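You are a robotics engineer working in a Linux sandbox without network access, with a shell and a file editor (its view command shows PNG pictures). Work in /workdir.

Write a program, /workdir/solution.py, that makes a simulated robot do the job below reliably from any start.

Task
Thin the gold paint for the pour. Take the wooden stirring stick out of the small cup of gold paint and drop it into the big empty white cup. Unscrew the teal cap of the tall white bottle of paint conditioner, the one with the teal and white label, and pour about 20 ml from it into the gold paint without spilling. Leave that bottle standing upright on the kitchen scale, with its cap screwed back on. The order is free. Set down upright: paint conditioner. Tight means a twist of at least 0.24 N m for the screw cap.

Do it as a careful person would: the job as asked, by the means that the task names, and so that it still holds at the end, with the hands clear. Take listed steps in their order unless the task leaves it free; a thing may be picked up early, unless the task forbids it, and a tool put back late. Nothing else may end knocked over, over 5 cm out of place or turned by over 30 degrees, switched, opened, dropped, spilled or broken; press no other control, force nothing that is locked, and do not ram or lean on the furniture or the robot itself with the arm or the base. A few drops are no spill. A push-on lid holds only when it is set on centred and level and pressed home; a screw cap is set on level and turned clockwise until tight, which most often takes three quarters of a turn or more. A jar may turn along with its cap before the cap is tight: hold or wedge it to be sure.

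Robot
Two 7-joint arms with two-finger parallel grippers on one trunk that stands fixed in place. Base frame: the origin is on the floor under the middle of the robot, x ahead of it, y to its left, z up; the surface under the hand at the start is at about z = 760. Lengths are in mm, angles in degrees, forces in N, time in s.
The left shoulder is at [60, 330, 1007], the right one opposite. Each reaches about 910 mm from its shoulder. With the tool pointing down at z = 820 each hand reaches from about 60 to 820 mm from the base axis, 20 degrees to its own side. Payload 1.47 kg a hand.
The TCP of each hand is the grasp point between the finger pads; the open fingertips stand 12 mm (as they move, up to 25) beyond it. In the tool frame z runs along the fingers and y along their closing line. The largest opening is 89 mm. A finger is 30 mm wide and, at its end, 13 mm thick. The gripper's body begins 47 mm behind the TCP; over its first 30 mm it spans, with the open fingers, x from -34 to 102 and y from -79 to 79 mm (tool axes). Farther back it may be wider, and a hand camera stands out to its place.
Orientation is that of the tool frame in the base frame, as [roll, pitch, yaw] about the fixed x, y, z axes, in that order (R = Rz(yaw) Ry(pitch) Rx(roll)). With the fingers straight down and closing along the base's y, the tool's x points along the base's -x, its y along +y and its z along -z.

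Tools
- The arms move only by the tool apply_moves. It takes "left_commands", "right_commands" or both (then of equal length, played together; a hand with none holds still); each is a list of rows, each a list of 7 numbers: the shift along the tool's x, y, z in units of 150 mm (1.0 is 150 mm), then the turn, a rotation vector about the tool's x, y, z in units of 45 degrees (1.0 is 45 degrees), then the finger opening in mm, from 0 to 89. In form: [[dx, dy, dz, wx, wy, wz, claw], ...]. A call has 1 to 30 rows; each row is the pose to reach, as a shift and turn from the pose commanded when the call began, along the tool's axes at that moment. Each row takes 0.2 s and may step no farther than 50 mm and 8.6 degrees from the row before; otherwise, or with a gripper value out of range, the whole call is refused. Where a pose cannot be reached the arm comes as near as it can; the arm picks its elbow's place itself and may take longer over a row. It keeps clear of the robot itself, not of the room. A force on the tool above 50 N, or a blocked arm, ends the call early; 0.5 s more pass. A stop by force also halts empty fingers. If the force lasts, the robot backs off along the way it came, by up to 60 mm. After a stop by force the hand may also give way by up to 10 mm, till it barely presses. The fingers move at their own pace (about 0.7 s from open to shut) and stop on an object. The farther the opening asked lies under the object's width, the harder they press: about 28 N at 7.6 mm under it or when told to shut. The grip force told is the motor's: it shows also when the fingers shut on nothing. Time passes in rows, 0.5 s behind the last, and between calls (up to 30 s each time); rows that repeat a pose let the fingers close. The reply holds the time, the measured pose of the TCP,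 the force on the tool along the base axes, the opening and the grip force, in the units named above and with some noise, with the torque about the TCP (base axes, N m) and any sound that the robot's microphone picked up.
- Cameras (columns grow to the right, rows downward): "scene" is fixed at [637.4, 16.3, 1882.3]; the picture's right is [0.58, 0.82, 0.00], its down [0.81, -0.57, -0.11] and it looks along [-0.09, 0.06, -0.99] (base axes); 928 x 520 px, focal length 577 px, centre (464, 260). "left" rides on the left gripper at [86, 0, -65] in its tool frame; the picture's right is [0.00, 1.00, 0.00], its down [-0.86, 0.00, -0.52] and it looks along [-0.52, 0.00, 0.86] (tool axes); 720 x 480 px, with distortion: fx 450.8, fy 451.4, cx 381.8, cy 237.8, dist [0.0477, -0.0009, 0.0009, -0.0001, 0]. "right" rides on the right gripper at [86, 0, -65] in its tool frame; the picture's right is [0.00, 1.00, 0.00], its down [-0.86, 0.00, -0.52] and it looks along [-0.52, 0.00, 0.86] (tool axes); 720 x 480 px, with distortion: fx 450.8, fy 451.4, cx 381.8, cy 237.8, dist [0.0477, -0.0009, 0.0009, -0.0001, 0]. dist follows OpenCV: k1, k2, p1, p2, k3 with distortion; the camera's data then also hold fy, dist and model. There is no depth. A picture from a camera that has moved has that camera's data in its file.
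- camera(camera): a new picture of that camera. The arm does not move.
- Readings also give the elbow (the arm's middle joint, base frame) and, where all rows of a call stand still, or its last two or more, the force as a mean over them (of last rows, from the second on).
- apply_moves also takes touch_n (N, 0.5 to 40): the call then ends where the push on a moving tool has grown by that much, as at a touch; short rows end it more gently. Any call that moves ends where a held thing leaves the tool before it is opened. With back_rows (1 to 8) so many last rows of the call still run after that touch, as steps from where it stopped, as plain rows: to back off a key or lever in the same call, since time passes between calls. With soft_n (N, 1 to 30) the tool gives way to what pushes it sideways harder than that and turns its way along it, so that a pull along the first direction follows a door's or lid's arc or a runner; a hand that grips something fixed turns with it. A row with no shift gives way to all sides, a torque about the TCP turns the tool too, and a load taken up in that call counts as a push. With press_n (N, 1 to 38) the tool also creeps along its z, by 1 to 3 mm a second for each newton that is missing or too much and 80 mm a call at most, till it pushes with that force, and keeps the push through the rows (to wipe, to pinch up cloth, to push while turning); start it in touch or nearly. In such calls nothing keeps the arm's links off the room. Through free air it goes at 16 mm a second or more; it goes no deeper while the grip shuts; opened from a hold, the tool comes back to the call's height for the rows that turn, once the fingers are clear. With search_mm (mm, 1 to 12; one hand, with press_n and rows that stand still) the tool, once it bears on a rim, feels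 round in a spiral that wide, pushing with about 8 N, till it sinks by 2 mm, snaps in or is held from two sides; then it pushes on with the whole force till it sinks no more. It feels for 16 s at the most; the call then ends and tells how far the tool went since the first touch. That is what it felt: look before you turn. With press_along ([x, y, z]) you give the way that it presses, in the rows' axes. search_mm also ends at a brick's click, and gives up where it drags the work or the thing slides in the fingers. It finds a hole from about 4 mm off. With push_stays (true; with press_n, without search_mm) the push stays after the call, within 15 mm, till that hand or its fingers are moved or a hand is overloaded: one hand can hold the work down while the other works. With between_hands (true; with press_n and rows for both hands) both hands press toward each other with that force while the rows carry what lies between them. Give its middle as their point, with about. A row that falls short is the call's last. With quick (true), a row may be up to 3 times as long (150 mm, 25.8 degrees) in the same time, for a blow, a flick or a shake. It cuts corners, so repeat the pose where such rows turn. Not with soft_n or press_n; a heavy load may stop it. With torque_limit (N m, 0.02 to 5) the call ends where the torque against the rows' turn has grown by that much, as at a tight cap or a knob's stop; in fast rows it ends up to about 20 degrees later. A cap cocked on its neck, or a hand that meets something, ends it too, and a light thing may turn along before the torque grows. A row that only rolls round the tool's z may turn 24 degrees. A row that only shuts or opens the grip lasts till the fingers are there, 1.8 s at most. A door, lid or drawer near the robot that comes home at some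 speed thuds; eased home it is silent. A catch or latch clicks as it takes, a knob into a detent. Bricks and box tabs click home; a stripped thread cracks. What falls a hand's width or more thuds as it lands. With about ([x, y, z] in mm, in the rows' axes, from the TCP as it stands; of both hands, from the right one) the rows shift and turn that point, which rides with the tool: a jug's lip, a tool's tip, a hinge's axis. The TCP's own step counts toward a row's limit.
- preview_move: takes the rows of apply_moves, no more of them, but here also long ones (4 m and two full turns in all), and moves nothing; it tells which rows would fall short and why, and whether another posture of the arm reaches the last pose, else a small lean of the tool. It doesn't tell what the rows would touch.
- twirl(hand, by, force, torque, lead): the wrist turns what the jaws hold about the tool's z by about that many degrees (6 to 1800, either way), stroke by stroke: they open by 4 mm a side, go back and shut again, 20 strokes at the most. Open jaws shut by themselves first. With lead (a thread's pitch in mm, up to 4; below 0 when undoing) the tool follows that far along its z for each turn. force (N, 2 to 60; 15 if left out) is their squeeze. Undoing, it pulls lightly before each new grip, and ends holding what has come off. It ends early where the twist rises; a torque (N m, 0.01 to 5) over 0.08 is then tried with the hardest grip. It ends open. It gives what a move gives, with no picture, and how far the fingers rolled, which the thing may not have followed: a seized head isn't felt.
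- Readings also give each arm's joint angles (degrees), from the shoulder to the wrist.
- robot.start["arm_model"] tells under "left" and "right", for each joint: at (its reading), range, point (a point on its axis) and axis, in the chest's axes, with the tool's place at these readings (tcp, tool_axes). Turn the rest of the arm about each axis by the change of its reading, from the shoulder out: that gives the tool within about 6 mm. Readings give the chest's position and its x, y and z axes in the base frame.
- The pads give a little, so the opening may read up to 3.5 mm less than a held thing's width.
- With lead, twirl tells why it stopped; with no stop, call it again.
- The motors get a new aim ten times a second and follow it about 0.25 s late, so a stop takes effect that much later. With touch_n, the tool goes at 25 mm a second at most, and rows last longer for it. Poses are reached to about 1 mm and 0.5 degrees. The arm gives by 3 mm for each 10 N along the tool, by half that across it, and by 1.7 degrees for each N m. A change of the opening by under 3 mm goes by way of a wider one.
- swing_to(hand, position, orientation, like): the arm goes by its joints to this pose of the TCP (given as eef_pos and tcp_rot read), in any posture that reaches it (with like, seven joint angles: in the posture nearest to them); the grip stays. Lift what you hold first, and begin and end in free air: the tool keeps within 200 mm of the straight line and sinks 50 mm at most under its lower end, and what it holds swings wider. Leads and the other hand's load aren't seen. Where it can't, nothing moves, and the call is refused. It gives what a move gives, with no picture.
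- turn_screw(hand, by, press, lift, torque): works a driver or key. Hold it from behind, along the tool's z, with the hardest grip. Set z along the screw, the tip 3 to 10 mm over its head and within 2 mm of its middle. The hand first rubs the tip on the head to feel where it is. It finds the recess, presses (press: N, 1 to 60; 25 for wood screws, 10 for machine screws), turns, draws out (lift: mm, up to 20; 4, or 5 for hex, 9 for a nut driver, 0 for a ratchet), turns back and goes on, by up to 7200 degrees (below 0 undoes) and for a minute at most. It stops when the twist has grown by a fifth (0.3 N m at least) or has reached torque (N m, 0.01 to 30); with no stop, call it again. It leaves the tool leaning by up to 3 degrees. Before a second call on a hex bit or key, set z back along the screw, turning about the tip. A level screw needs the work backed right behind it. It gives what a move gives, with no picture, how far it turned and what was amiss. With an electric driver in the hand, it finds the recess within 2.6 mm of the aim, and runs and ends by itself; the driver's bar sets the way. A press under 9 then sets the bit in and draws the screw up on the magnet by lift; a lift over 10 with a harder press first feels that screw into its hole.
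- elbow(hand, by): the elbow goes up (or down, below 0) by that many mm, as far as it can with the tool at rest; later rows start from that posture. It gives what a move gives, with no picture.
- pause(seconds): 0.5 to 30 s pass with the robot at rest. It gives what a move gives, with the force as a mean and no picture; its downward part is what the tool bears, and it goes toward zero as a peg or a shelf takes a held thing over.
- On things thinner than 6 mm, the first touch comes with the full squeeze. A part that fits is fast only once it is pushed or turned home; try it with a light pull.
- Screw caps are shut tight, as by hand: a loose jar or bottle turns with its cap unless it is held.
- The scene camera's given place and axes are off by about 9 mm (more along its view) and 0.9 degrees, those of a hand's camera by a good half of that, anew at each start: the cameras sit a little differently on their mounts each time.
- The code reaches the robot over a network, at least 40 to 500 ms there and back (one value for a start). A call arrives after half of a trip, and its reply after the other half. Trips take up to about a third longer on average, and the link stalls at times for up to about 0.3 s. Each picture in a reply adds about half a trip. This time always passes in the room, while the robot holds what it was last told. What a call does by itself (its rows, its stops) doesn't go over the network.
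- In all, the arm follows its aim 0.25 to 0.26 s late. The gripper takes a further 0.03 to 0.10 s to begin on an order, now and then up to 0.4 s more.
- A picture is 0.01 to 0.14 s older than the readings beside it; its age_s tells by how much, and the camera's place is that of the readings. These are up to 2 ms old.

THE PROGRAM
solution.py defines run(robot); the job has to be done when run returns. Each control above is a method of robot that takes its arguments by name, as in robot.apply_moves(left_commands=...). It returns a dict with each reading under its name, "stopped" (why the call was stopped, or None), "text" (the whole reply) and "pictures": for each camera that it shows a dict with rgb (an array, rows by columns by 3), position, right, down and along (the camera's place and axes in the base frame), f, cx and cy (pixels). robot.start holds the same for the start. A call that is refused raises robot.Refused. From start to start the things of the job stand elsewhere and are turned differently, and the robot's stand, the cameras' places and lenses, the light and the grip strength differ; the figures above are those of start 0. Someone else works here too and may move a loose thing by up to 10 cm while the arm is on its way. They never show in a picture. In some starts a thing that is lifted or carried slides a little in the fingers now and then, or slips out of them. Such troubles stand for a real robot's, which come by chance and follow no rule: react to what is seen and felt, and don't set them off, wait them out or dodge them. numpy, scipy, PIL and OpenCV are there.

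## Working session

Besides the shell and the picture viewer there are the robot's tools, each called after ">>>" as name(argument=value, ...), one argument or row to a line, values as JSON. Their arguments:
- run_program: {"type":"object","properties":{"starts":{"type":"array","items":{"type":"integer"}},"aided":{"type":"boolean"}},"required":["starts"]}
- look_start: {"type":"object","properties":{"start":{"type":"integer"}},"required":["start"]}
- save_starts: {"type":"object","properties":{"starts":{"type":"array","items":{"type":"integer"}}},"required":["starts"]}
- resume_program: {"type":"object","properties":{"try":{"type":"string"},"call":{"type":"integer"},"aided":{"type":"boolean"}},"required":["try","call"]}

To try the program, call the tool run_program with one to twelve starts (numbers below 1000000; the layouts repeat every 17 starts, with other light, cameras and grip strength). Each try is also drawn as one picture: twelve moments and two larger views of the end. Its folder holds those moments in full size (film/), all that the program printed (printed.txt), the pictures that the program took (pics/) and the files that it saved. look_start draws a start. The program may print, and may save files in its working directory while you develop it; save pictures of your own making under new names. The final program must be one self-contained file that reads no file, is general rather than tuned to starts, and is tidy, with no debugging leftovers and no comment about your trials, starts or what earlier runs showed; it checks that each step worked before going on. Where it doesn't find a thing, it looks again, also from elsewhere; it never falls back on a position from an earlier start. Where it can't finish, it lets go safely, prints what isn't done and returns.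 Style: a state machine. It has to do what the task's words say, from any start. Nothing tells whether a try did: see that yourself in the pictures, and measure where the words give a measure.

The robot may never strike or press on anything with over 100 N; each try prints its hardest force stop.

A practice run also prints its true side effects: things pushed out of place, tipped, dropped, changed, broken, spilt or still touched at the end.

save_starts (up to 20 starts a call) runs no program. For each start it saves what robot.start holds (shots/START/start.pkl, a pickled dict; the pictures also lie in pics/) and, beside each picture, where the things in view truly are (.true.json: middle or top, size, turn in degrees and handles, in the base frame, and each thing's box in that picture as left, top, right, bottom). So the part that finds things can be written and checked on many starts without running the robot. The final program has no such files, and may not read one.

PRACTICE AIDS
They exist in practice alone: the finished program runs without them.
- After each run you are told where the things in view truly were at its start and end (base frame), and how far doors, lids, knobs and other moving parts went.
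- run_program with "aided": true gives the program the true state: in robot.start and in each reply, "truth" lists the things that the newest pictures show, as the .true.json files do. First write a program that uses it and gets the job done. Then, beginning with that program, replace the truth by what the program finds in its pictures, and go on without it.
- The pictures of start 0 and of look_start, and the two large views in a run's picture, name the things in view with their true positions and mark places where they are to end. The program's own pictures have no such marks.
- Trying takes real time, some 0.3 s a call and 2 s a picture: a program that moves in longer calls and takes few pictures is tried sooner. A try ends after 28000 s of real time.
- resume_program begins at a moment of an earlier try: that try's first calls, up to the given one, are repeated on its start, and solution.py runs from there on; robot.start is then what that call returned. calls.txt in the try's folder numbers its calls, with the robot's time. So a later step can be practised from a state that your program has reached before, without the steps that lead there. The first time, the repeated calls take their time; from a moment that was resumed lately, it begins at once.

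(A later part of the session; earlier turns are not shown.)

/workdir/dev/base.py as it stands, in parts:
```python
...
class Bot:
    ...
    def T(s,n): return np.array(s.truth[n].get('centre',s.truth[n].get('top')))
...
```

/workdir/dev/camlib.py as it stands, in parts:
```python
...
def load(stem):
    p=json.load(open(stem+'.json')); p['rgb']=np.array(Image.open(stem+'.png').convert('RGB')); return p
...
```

```bash
cd /workdir/runs; for s in 3 11; do grep -v "^{" 008_start$s/printed.txt | head -32 | sed 's/ T \[[^]]*\]//; s/ None//; s/  */ /g' | cut -c1-190; done; ls 008_start14/*.pkl | xargs -n1 basename | tr '\n' ' '
```

```text
wall 11:32:04
 3 cal t 2.2 [352.2, -258.9, 1115.8] err [-0. 1.1 0.8] [ 0.1 -0. 0. ] F [0.1, 0.0, 0.0] op 88.7 0.1 q [ 63 -42 -30 122 -20 96 -143]
 8 cal t 5.1 [449.0, -109.0, 1113.9] err [-0.09 -1.07 -1.1 ] [-0.04 0.09 0.1 ] F [-0.3, -0.4, -0.4] op 88.7 0.0 q [ 57 -6 -26 99 -3 87 -83]
 14 cal t 7.9 [516.3, -264.2, 1084.2] err [-0.32 -0.17 -0.54] [ 0.27 0.01 -0.02] F [0.2, 0.9, 0.1] op 88.7 0.1 q [ 43 -22 -36 122 5 57 -46]
 17 cal t 9.7 [371.9, 331.2, 1114.5] err [-0.3 1.2 -0.5] [-0.2 0. -0.1] F [0.7, -0.7, -0.1] op 88.8 0.0 q [ 67 -48 -39 119 -28 100 -147]
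 >> left hand out of reach, approached as far as the arm can: row 7 (row 7: joint 7 at its end (1 is at the shoulder); short by 21.0 mm and 8.0 degrees)
 22 cal t 12.2 [447.1, 435.0, 1115.5] err [-35.51 -52.68 0.5 ] [-0.14 0.03 23.3 ] F [-0.8, -0.1, 0.0] op 88.8 0.0 q [ 127 -92 -25 97 -78 154 -176]
 27 cal t 15.2 [27.0, 418.6, 1156.3] err [-0.27 -1.81 -1.14] [ 0.41 -0.28 -0.09] F [-0.4, 0.2, 0.1] op 88.8 0.2 q [ 78 -93 18 121 -9 143 -119]
 36 look t 19.6 [694.9, 18.2, 959.8] err [ 2.38 -3.96 -0.38] [-0.37 0.05 0.04] F [0.3, 0.0, -0.1] op 88.7 0.1 q [ 68 37 -46 103 -20 2 53]
 42 look t 22.8 [721.8, -29.2, 960.8] err [-1.54 3.37 0.62] [ 0.01 -0.31 -0.31] F [-0.6, -0.3, -0.9] op 88.7 0.1 q [-29 50 60 99 -33 8 -18]
 51 at t 27.2 [729.1, 4.1, 893.4] err [-0.7 3.25 -1.03] [-0.15 0.02 0.14] F [0.1, -0.8, 0.7] op 39.4 0.0 q [ 9 42 16 100 -21 -14 3]
 57 grip t 29.3 [728.9, 4.2, 893.4] err [-0.2 0.1 0. ] [0.05 0.03 0.08] F [-0.3, -0.1, 0.0] [-0.16, 0.16, -0.13] op 10.1 28.4 q [ 9 42 16 100 -21 -14 3]
 75 lift t 33.5 [702.7, -18.8, 1014.3] err [ 0.39 -0.41 0.13] [-0.05 -0.03 -0.08] F [-0.1, -0.1, -0.3] op 10.1 28.5 q [ -8 27 35 107 -22 -2 3]
 97 over t 37.8 [493.4, -421.9, 1081.4] err [-0.91 -0.31 0.61] [ 0.16 -0.14 0.18] F [-0.1, -0.4, -0.1] op 10.1 27.8 q [-137 33 137 126 -30 62 23]
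 131 in t 46.3 [493.9, -422.0, 915.5] err [-0.41 -0.41 -0.29] [0. 0. 0.] F [0.5, 0.5, -0.7] op 10.1 27.8 q [-135 22 122 145 -36 32 26]
 149 scale t 53.0 [363.4, -123.4, 1062.8] err [ 0.55 -0.67 -0.2 ] [-0.29 -0.08 -0. ] F [0.9, -0.6, 0.4] op 88.9 0.2 q [-114 24 155 122 -11 80 120]
-89.30891033911395 [ -2.86 -4.09 -34.43 125.77 66.67 119.03 52.25]
 166 sw t 59.8 [410.8, 311.4, 1138.0] err [0.49 0.41 0. ] [-0.2 0.01 0.11] F [0.4, 0.3, -0.2] op 88.8 0.1 q [ 0 -4 -37 126 67 119 52]
 174 pre t 62.5 [410.1, 311.9, 888.3] err [-0.21 0.91 0.3 ] [-0.17 -0.1 0.01] F [-0.6, 0.5, 0.0] op 88.8 0.0 q [ -8 32 -29 127 64 115 14]
 179 70 t 64.1 [410.4, 240.9, 887.2] err [-0.76 -0.09 -0.8 ] [ 0.48 0.15 -0.19] F [-0.1, 0.5, -0.2] op 88.8 0.0 q [ -1 26 -25 135 71 107 16]
 185 28 t 65.8 [412.0, 198.4, 888.0] err [ 0.34 -0.6 0. ] [-0.2 0.02 -0.19] F [0.2, -0.5, 0.4] op 88.8 0.1 q [ 2 24 -22 138 76 104 16]
 191 14 t 67.6 [411.5, 185.0, 888.4] err [-0.33 0. 0.4 ] [ 0.2 -0.22 0.21] F [-0.1, 0.6, 0.1] op 88.8 0.0 q [ 3 23 -21 140 78 102 16]
 194 in t 69.1 [412.4, 171.3, 887.8] err [ 0.4 0.3 -0.2] [-0.3 0.05 0.21] F [-0.5, 0.6, 0.8] op 88.8 0.1 q [ 4 23 -20 140 80 101 16]
 198 grip t 70.7 [412.1, 171.5, 887.8] err [-0.3 0.2 0. ] [-0. -0.06 0.1 ] F [0.4, -0.2, 0.3] [-0.19, 0.25, 0.14] op 85.2 28.0 q [ 4 23 -20 140 80 101 16]
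 202 lift t 72.2 [412.3, 171.5, 933.3] err [0.3 0.5 0.3] [ 0.26 0.14 -0.19] F [0.0, -0.3, -6.2] op 85.2 28.1 q [ 5 14 -21 142 78 100 24]
 211 over t 75.5 [437.8, -30.8, 933.5] err [-0.2 -0.8 0.5] [-0.3 -0.02 -0.1 ] F [1.0, -0.1, -6.3] op 85.2 27.9 q [ 27 8 2 149 141 72 14]
 >> stopped in row 8 (left hand): the force on the tool changed by as much as was asked; the commanded pose now lies on the row's line, as far along as the tool got
STOP stopped in row 8 (left hand): the force on the tool changed by as much as was asked; the commanded pose now lies on the row's line, as far along as the tool got
 221 down t 79.3 [438.8, -30.4, 906.1] err [0. 0. 0.] [0. 0. 0.] F [0.4, 0.1, -3.9] op 85.2 27.6 q [ 30 13 -2 149 142 76 11]
 241 read t 83.8 [352.5, -86.1, 992.1] err [-0.93 1.47 -0.9 ] [ 0.22 -0.04 -0. ] F [0.3, 0.1, 0.0] op 49.9 0.0 q [-107 21 150 131 -11 68 124]
 277 open t 91.2 [438.4, -30.0, 904.8] err [-0.3 0.5 -1.1] [-0.11 -0.02 0.1 ] F [-0.6, 0.5, 0.0] [0.14, -0.18, -0.33] op 89.0 0.1 q [ 30 13 -2 149 142 76 11]
 285 grip t 93.1 [438.4, -30.0, 904.7] err [ 0. 0. -0.1] [-0. 0. -0.1] F [0.8, 0.0, 0.5] [0.03, -0.03, 0.03] op 85.5 28.2 q [ 30 13 -2 149 142 76 11]
wall 11:32:04
 4 cal t 3.0 [352.5, -258.6, 1114.5] err [ 0.3 1.4 -0.5] [ 0. -0. 0.] F [-0.1, -0.8, -0.2] op 88.7 0.0 q [ 45 -36 -21 122 -12 92 -152]
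 9 cal t 6.5 [450.0, -108.2, 1114.6] err [ 0.91 -0.27 -0.4 ] [-0.22 0.01 -0. ] F [0.0, 0.5, 0.1] op 88.7 0.0 q [ 40 -5 -10 98 -1 87 -84]
 16 cal t 9.9 [516.4, -264.2, 1085.6] err [-0.22 -0.17 0.86] [0.25 0.14 0.13] F [0.2, 0.1, -0.7] op 88.7 0.1 q [ 25 -18 -22 122 14 59 -52]
 21 cal t 13.0 [373.0, 328.2, 1115.7] err [ 0.8 -1.8 0.7] [0. 0. 0.] F [0.0, -0.1, 0.3] op 88.9 0.1 q [ 55 -42 -34 120 -22 96 -154]
 >> left hand out of reach, approached as far as the arm can: row 7 (row 7: joint 7 at its end (1 is at the shoulder); short by 21.0 mm and 8.0 degrees)
 27 cal t 16.8 [445.9, 436.5, 1114.8] err [-36.71 -51.18 -0.2 ] [-0.03 -0.14 23.3 ] F [0.6, -0.3, 0.0] op 88.9 0.0 q [ 127 -92 -25 98 -78 155 -176]
 33 cal t 20.4 [25.4, 420.0, 1159.0] err [-1.87 -0.41 1.56] [ 0.27 -0.05 -0.07] F [0.5, 0.1, -0.4] op 88.9 0.0 q [ 78 -92 18 120 -9 144 -119]
 42 look t 25.1 [793.9, -19.7, 964.0] err [ 1.96 -0.31 3.82] [ 0.06 -0.1 -0.19] F [-0.4, 0.0, 1.3] op 88.7 0.0 q [ 50 48 -36 81 -7 10 41]
 47 look t 28.0 [815.2, -76.2, 959.1] err [-1.76 0.81 -1.08] [-0.07 0.07 0.03] F [-0.3, -0.1, -0.4] op 88.7 0.0 q [-18 55 49 78 -11 15 -36]
 58 at t 35.0 [830.4, -48.4, 894.3] err [ 0.6 0.75 -0.13] [-0. 0. 0.] F [0.2, -0.2, 0.2] op 40.0 0.1 q [ -2 58 30 76 -9 0 -22]
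 63 grip t 36.5 [830.5, -48.6, 894.4] err [ 0.1 -0.2 0.1] [-0. 0. 0.] F [0.0, -0.5, 1.4] [-0.06, -0.05, 0.0] op 10.2 27.9 q [ -2 58 30 76 -9 0 -22]
 76 lift t 41.2 [802.9, -68.5, 1013.8] err [ 0.59 -0.11 -0.37] [-0.06 0.08 0. ] F [1.2, 1.1, -0.3] op 10.2 27.7 q [ -9 41 35 85 -7 8 -20]
 90 over t 45.7 [620.7, -460.6, 1082.7] err [-0.64 1.83 1.91] [-0.21 -0.05 -0.09] F [0.7, 0.2, 0.6] op 10.2 27.7 q [-34 3 21 101 -2 56 2]
 113 in t 55.1 [620.6, -462.0, 915.0] err [-0.74 0.43 -0.79] [-0. 0. 0.] F [0.0, 0.3, 0.4] op 10.2 27.7 q [-35 12 23 119 -9 30 6]
 124 scale t 61.9 [463.4, -173.7, 1064.9] err [ 0.55 -0.97 1.9 ] [-0.03 0.1 -0.3 ] F [0.5, 0.2, 0.9] op 88.9 0.1 q [-26 -13 43 110 9 79 89]
-74.12174774019566 [-10.74 -7.86 -44.14 128.09 62.84 119.22 52.27]
 133 sw t 68.7 [376.5, 407.9, 1138.3] err [-0.2 0.24 0.3 ] [ 0. -0.1 0.02] F [0.0, -0.5, 0.4] op 88.9 0.0 q [-10 -8 -45 128 63 119 52]
 138 pre t 71.8 [376.5, 407.6, 886.9] err [-0.2 -0.06 -1.1 ] [-0.11 -0.17 0.02] F [0.3, -0.3, -0.4] op 88.9 0.2 q [-18 34 -38 129 62 119 10]
 141 70 t 74.0 [394.9, 339.7, 888.0] err [-0.95 -0.63 0. ] [ 0.22 0.21 -0.08] F [0.2, 0.9, -0.6] op 88.9 0.1 q [-10 27 -35 138 69 111 12]
 145 28 t 76.6 [407.5, 299.7, 888.2] err [ 0.16 -0.23 0.2 ] [-0.2 -0.02 -0.18] F [0.6, 0.0, -1.5] op 88.9 0.0 q [ -6 24 -32 141 74 108 13]
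 149 14 t 79.0 [411.5, 287.7, 888.6] err [0.33 1.23 0.6 ] [0.16 0.13 0.32] F [0.1, 0.0, 0.1] op 88.9 0.0 q [ -4 23 -32 143 76 106 14]
 150 in t 80.7 [415.1, 272.7, 887.7] err [ 0.1 -0.3 -0.3] [ 0.13 0.15 -0.28] F [0.4, -0.3, -0.3] op 88.9 0.1 q [ -3 22 -30 143 78 105 14]
 153 grip t 82.5 [415.0, 272.9, 887.8] err [-0.1 0.2 0.1] [-0.05 -0.09 0.1 ] F [0.1, 0.5, 1.5] [0.04, 0.02, 0.15] op 85.3 28.0 q [ -3 22 -30 143 78 105 14]
 155 lift t 84.2 [414.2, 273.1, 932.7] err [-0.8 0.1 -0.3] [-0.3 -0.02 -0.18] F [-0.3, 1.0, -5.8] op 85.3 28.1 q [ -2 12 -32 146 76 103 21]
 162 over t 88.9 [540.4, -79.0, 932.4] err [ 2.4 1. -0.6] [ 0.1 -0.02 0.12] F [0.6, 0.3, -6.2] op 85.3 27.9 q [ 33 22 -2 127 144 65 18]
 >> stopped in row 8 (left hand): the force on the tool changed by as much as was asked; the commanded pose now lies on the row's line, as far along as the tool got
STOP stopped in row 8 (left hand): the force on the tool changed by as much as was asked; the commanded pose now lies on the row's line, as far along as the tool got
 170 down t 93.6 [538.9, -80.1, 906.1] err [0. 0. 0.] [0. 0. 0.] F [0.5, 1.0, -2.8] op 85.3 27.9 q [ 32 26 -2 127 145 68 16]
 179 read t 97.0 [453.0, -137.5, 992.7] err [-0.43 0.07 -0.3 ] [ 0.15 -0.17 0.2 ] F [-0.4, 0.7, 0.2] op 50.0 0.1 q [-22 -10 45 120 8 67 94]
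 209 open t 106.9 [538.3, -80.2, 906.3] err [0. 0. 0.3] [ 0. -0. 0.1] F [-0.1, 0.5, -0.2] [0.02, 0.09, -0.35] op 89.0 0.1 q [ 32 26 -2 127 145 68 16]
 215 grip t 109.4 [538.3, -80.1, 906.0] err [ 0. 0.1 -0.3] [-0.02 0.02 -0.1 ] F [0.2, -0.5, 0.6] [-0.02, 0.1, 0.1] op 85.1 27.8 q [ 32 26 -2 127 145 68 16]
00_start_left.pkl 00_start_right.pkl 00_start_scene.pkl 01_cal_right.pkl 02_cal_right.pkl 03_cal_right.pkl 04_cal_left.pkl 05_cal_left.pkl 06_cal_left.pkl 07_scene.pkl 08_gold.pkl 09_gold.pkl 10_prestick.pkl 11_held.pkl 12_big.pkl 13_dropped.pkl 14_scale.pkl 15_scene.pkl 16_side140.pkl 17_side70.pkl 18_side28.pkl 19_digits.pkl 20_digits.pkl 21_digits.pkl 22_digits.pkl 23_digits.pkl 24_digits.pkl 25_cap55.pkl 26_cap20.pkl 27_off.pkl 28_mouth.pkl 29_digits.pkl 30_mouth.pkl 31_mouth.pkl 32_seated.pkl 33_on.pkl 34_cap55.pkl 35_scene.pkl 
```

```bash
cd /workdir/dev; cat > vis1.py <<'E'
import numpy as np, cv2
from scipy.optimize import least_squares
from scipy.spatial.transform import Rotation
UP=np.array([0,0,1.])
class View:
    """One picture with the geometry of the camera that took it."""
    def __init__(self, picture, mount=np.zeros(6)):
        self.picture = picture
        self.rgb = np.ascontiguousarray(picture["rgb"], dtype=np.uint8)
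        self.focal = np.array([picture["f"], picture.get("fy", picture["f"])], float)
        self.centre = np.array([picture["cx"], picture["cy"]], float)
        self.dist = np.array(picture.get("dist", np.zeros(5)), float)
        axes = np.column_stack([picture["right"], picture["down"], picture["along"]])
        self.origin = np.array(picture["position"], float) + axes @ mount[:3]
        self.axes = axes @ Rotation.from_rotvec(mount[3:], degrees=True).as_matrix()

    def project(self, points):
        local = (np.asarray(points, float) - self.origin) @ self.axes
        depth = np.maximum(local[..., 2], 1.0)
        x, y = np.clip(local[..., 0] / depth, -3, 3), np.clip(local[..., 1] / depth, -3, 3)
        k1, k2, p1, p2, k3 = self.dist
        r2 = x * x + y * y
        gain = 1 + r2 * (k1 + r2 * (k2 + r2 * k3))
        bent = np.stack([x * gain + 2 * p1 * x * y + p2 * (r2 + 2 * x * x),
                         y * gain + p1 * (r2 + 2 * y * y) + 2 * p2 * x * y], -1)
        return bent * self.focal + self.centre

    def rays(self, pixels):
        flat = (np.asarray(pixels, float).reshape(-1, 1, 2) - self.centre) / self.focal
        flat = cv2.undistortPoints(flat, np.eye(3), self.dist).reshape(-1, 2)
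        return (np.column_stack([flat, np.ones(len(flat))]) @ self.axes.T).reshape(np.shape(pixels)[:-1] + (3,))

    def on_level(self, pixels, z):
        rays = self.rays(pixels)
        return self.origin + rays * ((z - self.origin[2]) / rays[..., 2:])

    def sample(self, points, image=None):
        at = self.project(points).astype(np.float32)
        image = self.rgb.astype(np.float32) if image is None else image
        return cv2.remap(image, at[..., 0], at[..., 1], cv2.INTER_LINEAR, borderMode=cv2.BORDER_REPLICATE)

def calibrate(pictures, table=760., free_table=True):
    sift = cv2.SIFT_create(2500, contrastThreshold=0.012)
    views=[View(p) for p in pictures]
    feats=[]
    for v in views:
        k,d=sift.detectAndCompute(cv2.cvtColor(v.rgb,cv2.COLOR_RGB2GRAY),None)
        feats.append((np.array([x.pt for x in k]),d))
    pairs=[]
    for i in range(len(views)):
        for j in range(i):
            (a,da),(b,db)=feats[i],feats[j]
            m=[(x.queryIdx,x.trainIdx) for x,y in cv2.BFMatcher().knnMatch(da,db,k=2) if x.distance<0.8*y.distance]
            m=np.array(m).reshape(-1,2); A,B=a[m[:,0]],b[m[:,1]]
            ok=np.linalg.norm(views[i].on_level(A,table)-views[j].on_level(B,table),axis=1)<40
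            pairs.append((i,j,A[ok],B[ok]))
    def res(x,prior=True):
        vs=[View(p,x[:6]) for p in pictures]
        r=np.concatenate([(vs[i].on_level(A,table+x[6])-vs[j].on_level(B,table+x[6]))[:,:2].ravel() for i,j,A,B in pairs if len(A)])
        return np.r_[r,x/([5,5,5,.5,.5,.5,3 if free_table else 0.01])*0.5] if prior else r
    x=np.zeros(7)
    for s in (4,1.5,0.6):
        x=least_squares(res,x,loss='cauchy',f_scale=s,x_scale=[1,1,1,.1,.1,.1,1]).x
    r=np.linalg.norm(res(x,False).reshape(-1,2),axis=1)
    return x,[len(p[2]) for p in pairs],(r<1.2).sum(),np.median(r)
E
cat > t4.py <<'E'
from vis1 import *
import pickle,glob,time
np.set_printoptions(precision=2,suppress=True,linewidth=200)
for s in (3,11,14):
    d=f'../runs/008_start{s}/'
    for h in('right','left'):
        P=[pickle.load(open(f,'rb')) for f in [d+f'00_start_{h}.pkl']+sorted(glob.glob(d+f'*cal_{h}.pkl'))]
        for free in (True,False):
            t=time.time(); print(s,h,free,*calibrate(P,free_table=free),round(time.time()-t,1))
E
python3 t4.py
```

```text
3 right True [-2.6  -1.75 -6.97  0.29  0.   -0.31  2.08] [310, 142, 106, 208, 231, 181] 942 0.37646356044539964 1.4
3 right False [-2.6  -1.75 -6.96  0.29  0.   -0.31  2.07] [310, 142, 106, 208, 231, 181] 942 0.37597273234569495 0.8
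3 left True [-0.64 -2.69  1.76 -0.12  0.16  0.19 -2.  ] [372, 277, 398, 40, 74, 31] 1005 0.34184425613441444 1.0
3 left False [-0.49 -1.98 -0.12 -0.16  0.15  0.19 -0.  ] [372, 277, 398, 40, 74, 31] 988 0.36192216737390437 0.9
11 right True [-2.29  2.42 -8.67 -0.43 -0.12 -0.13  1.59] [321, 183, 117, 163, 187, 158] 858 0.49180697075519275 0.8
11 right False [-2.21  2.86 -7.36 -0.31 -0.11 -0.15  0.01] [321, 183, 117, 163, 187, 158] 851 0.5391244710995192 0.8
11 left True [ 2.62  3.34 -5.36  0.18 -1.   -0.59  0.14] [292, 141, 252, 13, 41, 21] 607 0.47817151053020734 1.4
11 left False [ 2.62  3.3  -5.24  0.18 -1.   -0.59  0.  ] [292, 141, 252, 13, 41, 21] 609 0.47983466277284637 1.3
14 right True [ 3.84 -3.48 -6.01  0.47 -0.81 -0.25 -0.97] [208, 82, 116, 120, 138, 139] 699 0.5376976822664139 0.8
14 right False [ 3.55 -3.54 -6.98  0.42 -0.79 -0.26 -0.  ] [208, 82, 116, 120, 138, 139] 700 0.5538876187145261 0.8
14 left True [ 1.91  2.13 -1.56  0.21  0.02 -0.08 -1.63] [623, 197, 202, 35, 34, 12] 806 0.4895007995162098 0.9
14 left False [ 1.89  2.3  -3.16  0.14  0.02 -0.13 -0.  ] [623, 197, 202, 35, 34, 12] 802 0.48987632184698 1.3
```

```bash
cd /workdir/dev; cat > t5.py <<'E'
from vis1 import *
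import pickle,glob,time
from PIL import Image
np.set_printoptions(precision=2,suppress=True,linewidth=200)
M={}
ims=[]
for s in (3,11,14):
    d=f'../runs/008_start{s}/'
    for h in('right','left'):
        P=[pickle.load(open(f,'rb')) for f in [d+f'00_start_{h}.pkl']+sorted(glob.glob(d+f'*cal_{h}.pkl'))]
        x=calibrate(P,free_table=False)[0][:6]; M[s,h]=x
        p=pickle.load(open(glob.glob(d+('*side70.pkl' if h=='left' else '08_gold.pkl'))[0],'rb'))
        v=View(p,x); l=p['last']; t=np.array(l[h+'_eef_pos']); R=Rotation.from_euler('xyz',l[h+'_tcp_rot'],degrees=True).as_matrix()
        # plane z=12 in the tool frame
        X,Y=np.meshgrid(np.arange(25,-20,-0.2),np.arange(-65,65,0.2),indexing='ij')
        im=v.sample(t+np.stack([X,Y,np.full_like(X,12)],-1)@R.T)
        g=im.mean(2); out=[]
        for xr in (5,0,-5):
            row=g[int((25-xr)/0.2)]; dg=np.convolve(row,[1,1,0,-1,-1],'same')
            a=75+np.argmax(dg[75:140]); b=510+np.argmin(dg[510:575])
            out.append((round(-65+a*0.2,1),round(-65+b*0.2,1)))
        col=g[:,int((65-49)/0.2)]; col2=g[:,int((65+49)/0.2)]
        tops=[round(25-0.2*(20+np.argmin(np.convolve(c,[1,1,0,-1,-1],'same')[20:100])),1) for c in(col,col2)]
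        print(s,h,x,out,tops,l[h+'_opening'], R.T@(p['position']-t))
        ims.append(im)
pickle.dump(M,open('mounts.pkl','wb'))
Image.fromarray(np.vstack([np.hstack(ims[k:k+2]) for k in(0,2,4)]).astype(np.uint8)).save('/tmp/a.png')
E
python3 t5.py
```

```text
3 right [-2.6  -1.75 -6.96  0.29  0.   -0.31] [(np.float64(-47.0), np.float64(45.4)), (np.float64(-47.0), np.float64(45.4)), (np.float64(-47.0), np.float64(45.4))] [np.float64(13.4), np.float64(13.2)] 88.7 [ 87.44  -1.15 -65.1 ]
3 left [-0.49 -1.98 -0.12 -0.16  0.15  0.19] [(np.float64(-44.4), np.float64(45.0)), (np.float64(-44.4), np.float64(45.0)), (np.float64(-44.4), np.float64(45.0))] [np.float64(14.6), np.float64(14.8)] 88.8 [ 86.54   0.29 -64.08]
11 right [-2.21  2.86 -7.36 -0.31 -0.11 -0.15] [(np.float64(-45.2), np.float64(44.2)), (np.float64(-45.2), np.float64(44.2)), (np.float64(-45.2), np.float64(44.2))] [np.float64(12.2), np.float64(12.0)] 88.7 [ 84.74  -0.32 -64.51]
11 left [ 2.62  3.3  -5.24  0.18 -1.   -0.59] [(np.float64(-44.8), np.float64(45.0)), (np.float64(-44.8), np.float64(45.0)), (np.float64(-44.8), np.float64(45.0))] [np.float64(13.6), np.float64(13.8)] 88.9 [ 86.2    0.07 -64.49]
14 right [ 3.55 -3.54 -6.98  0.42 -0.79 -0.26] [(np.float64(-45.0), np.float64(45.2)), (np.float64(-45.0), np.float64(45.2)), (np.float64(-45.0), np.float64(45.2))] [np.float64(13.6), np.float64(13.4)] 88.8 [ 86.05  -0.73 -65.77]
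14 left [ 1.89  2.3  -3.16  0.14  0.02 -0.13] [(np.float64(-38.0), np.float64(45.2)), (np.float64(-45.2), np.float64(45.2)), (np.float64(-45.2), np.float64(45.2))] [np.float64(14.2), np.float64(14.6)] 88.8 [ 86.4    0.13 -63.69]
```

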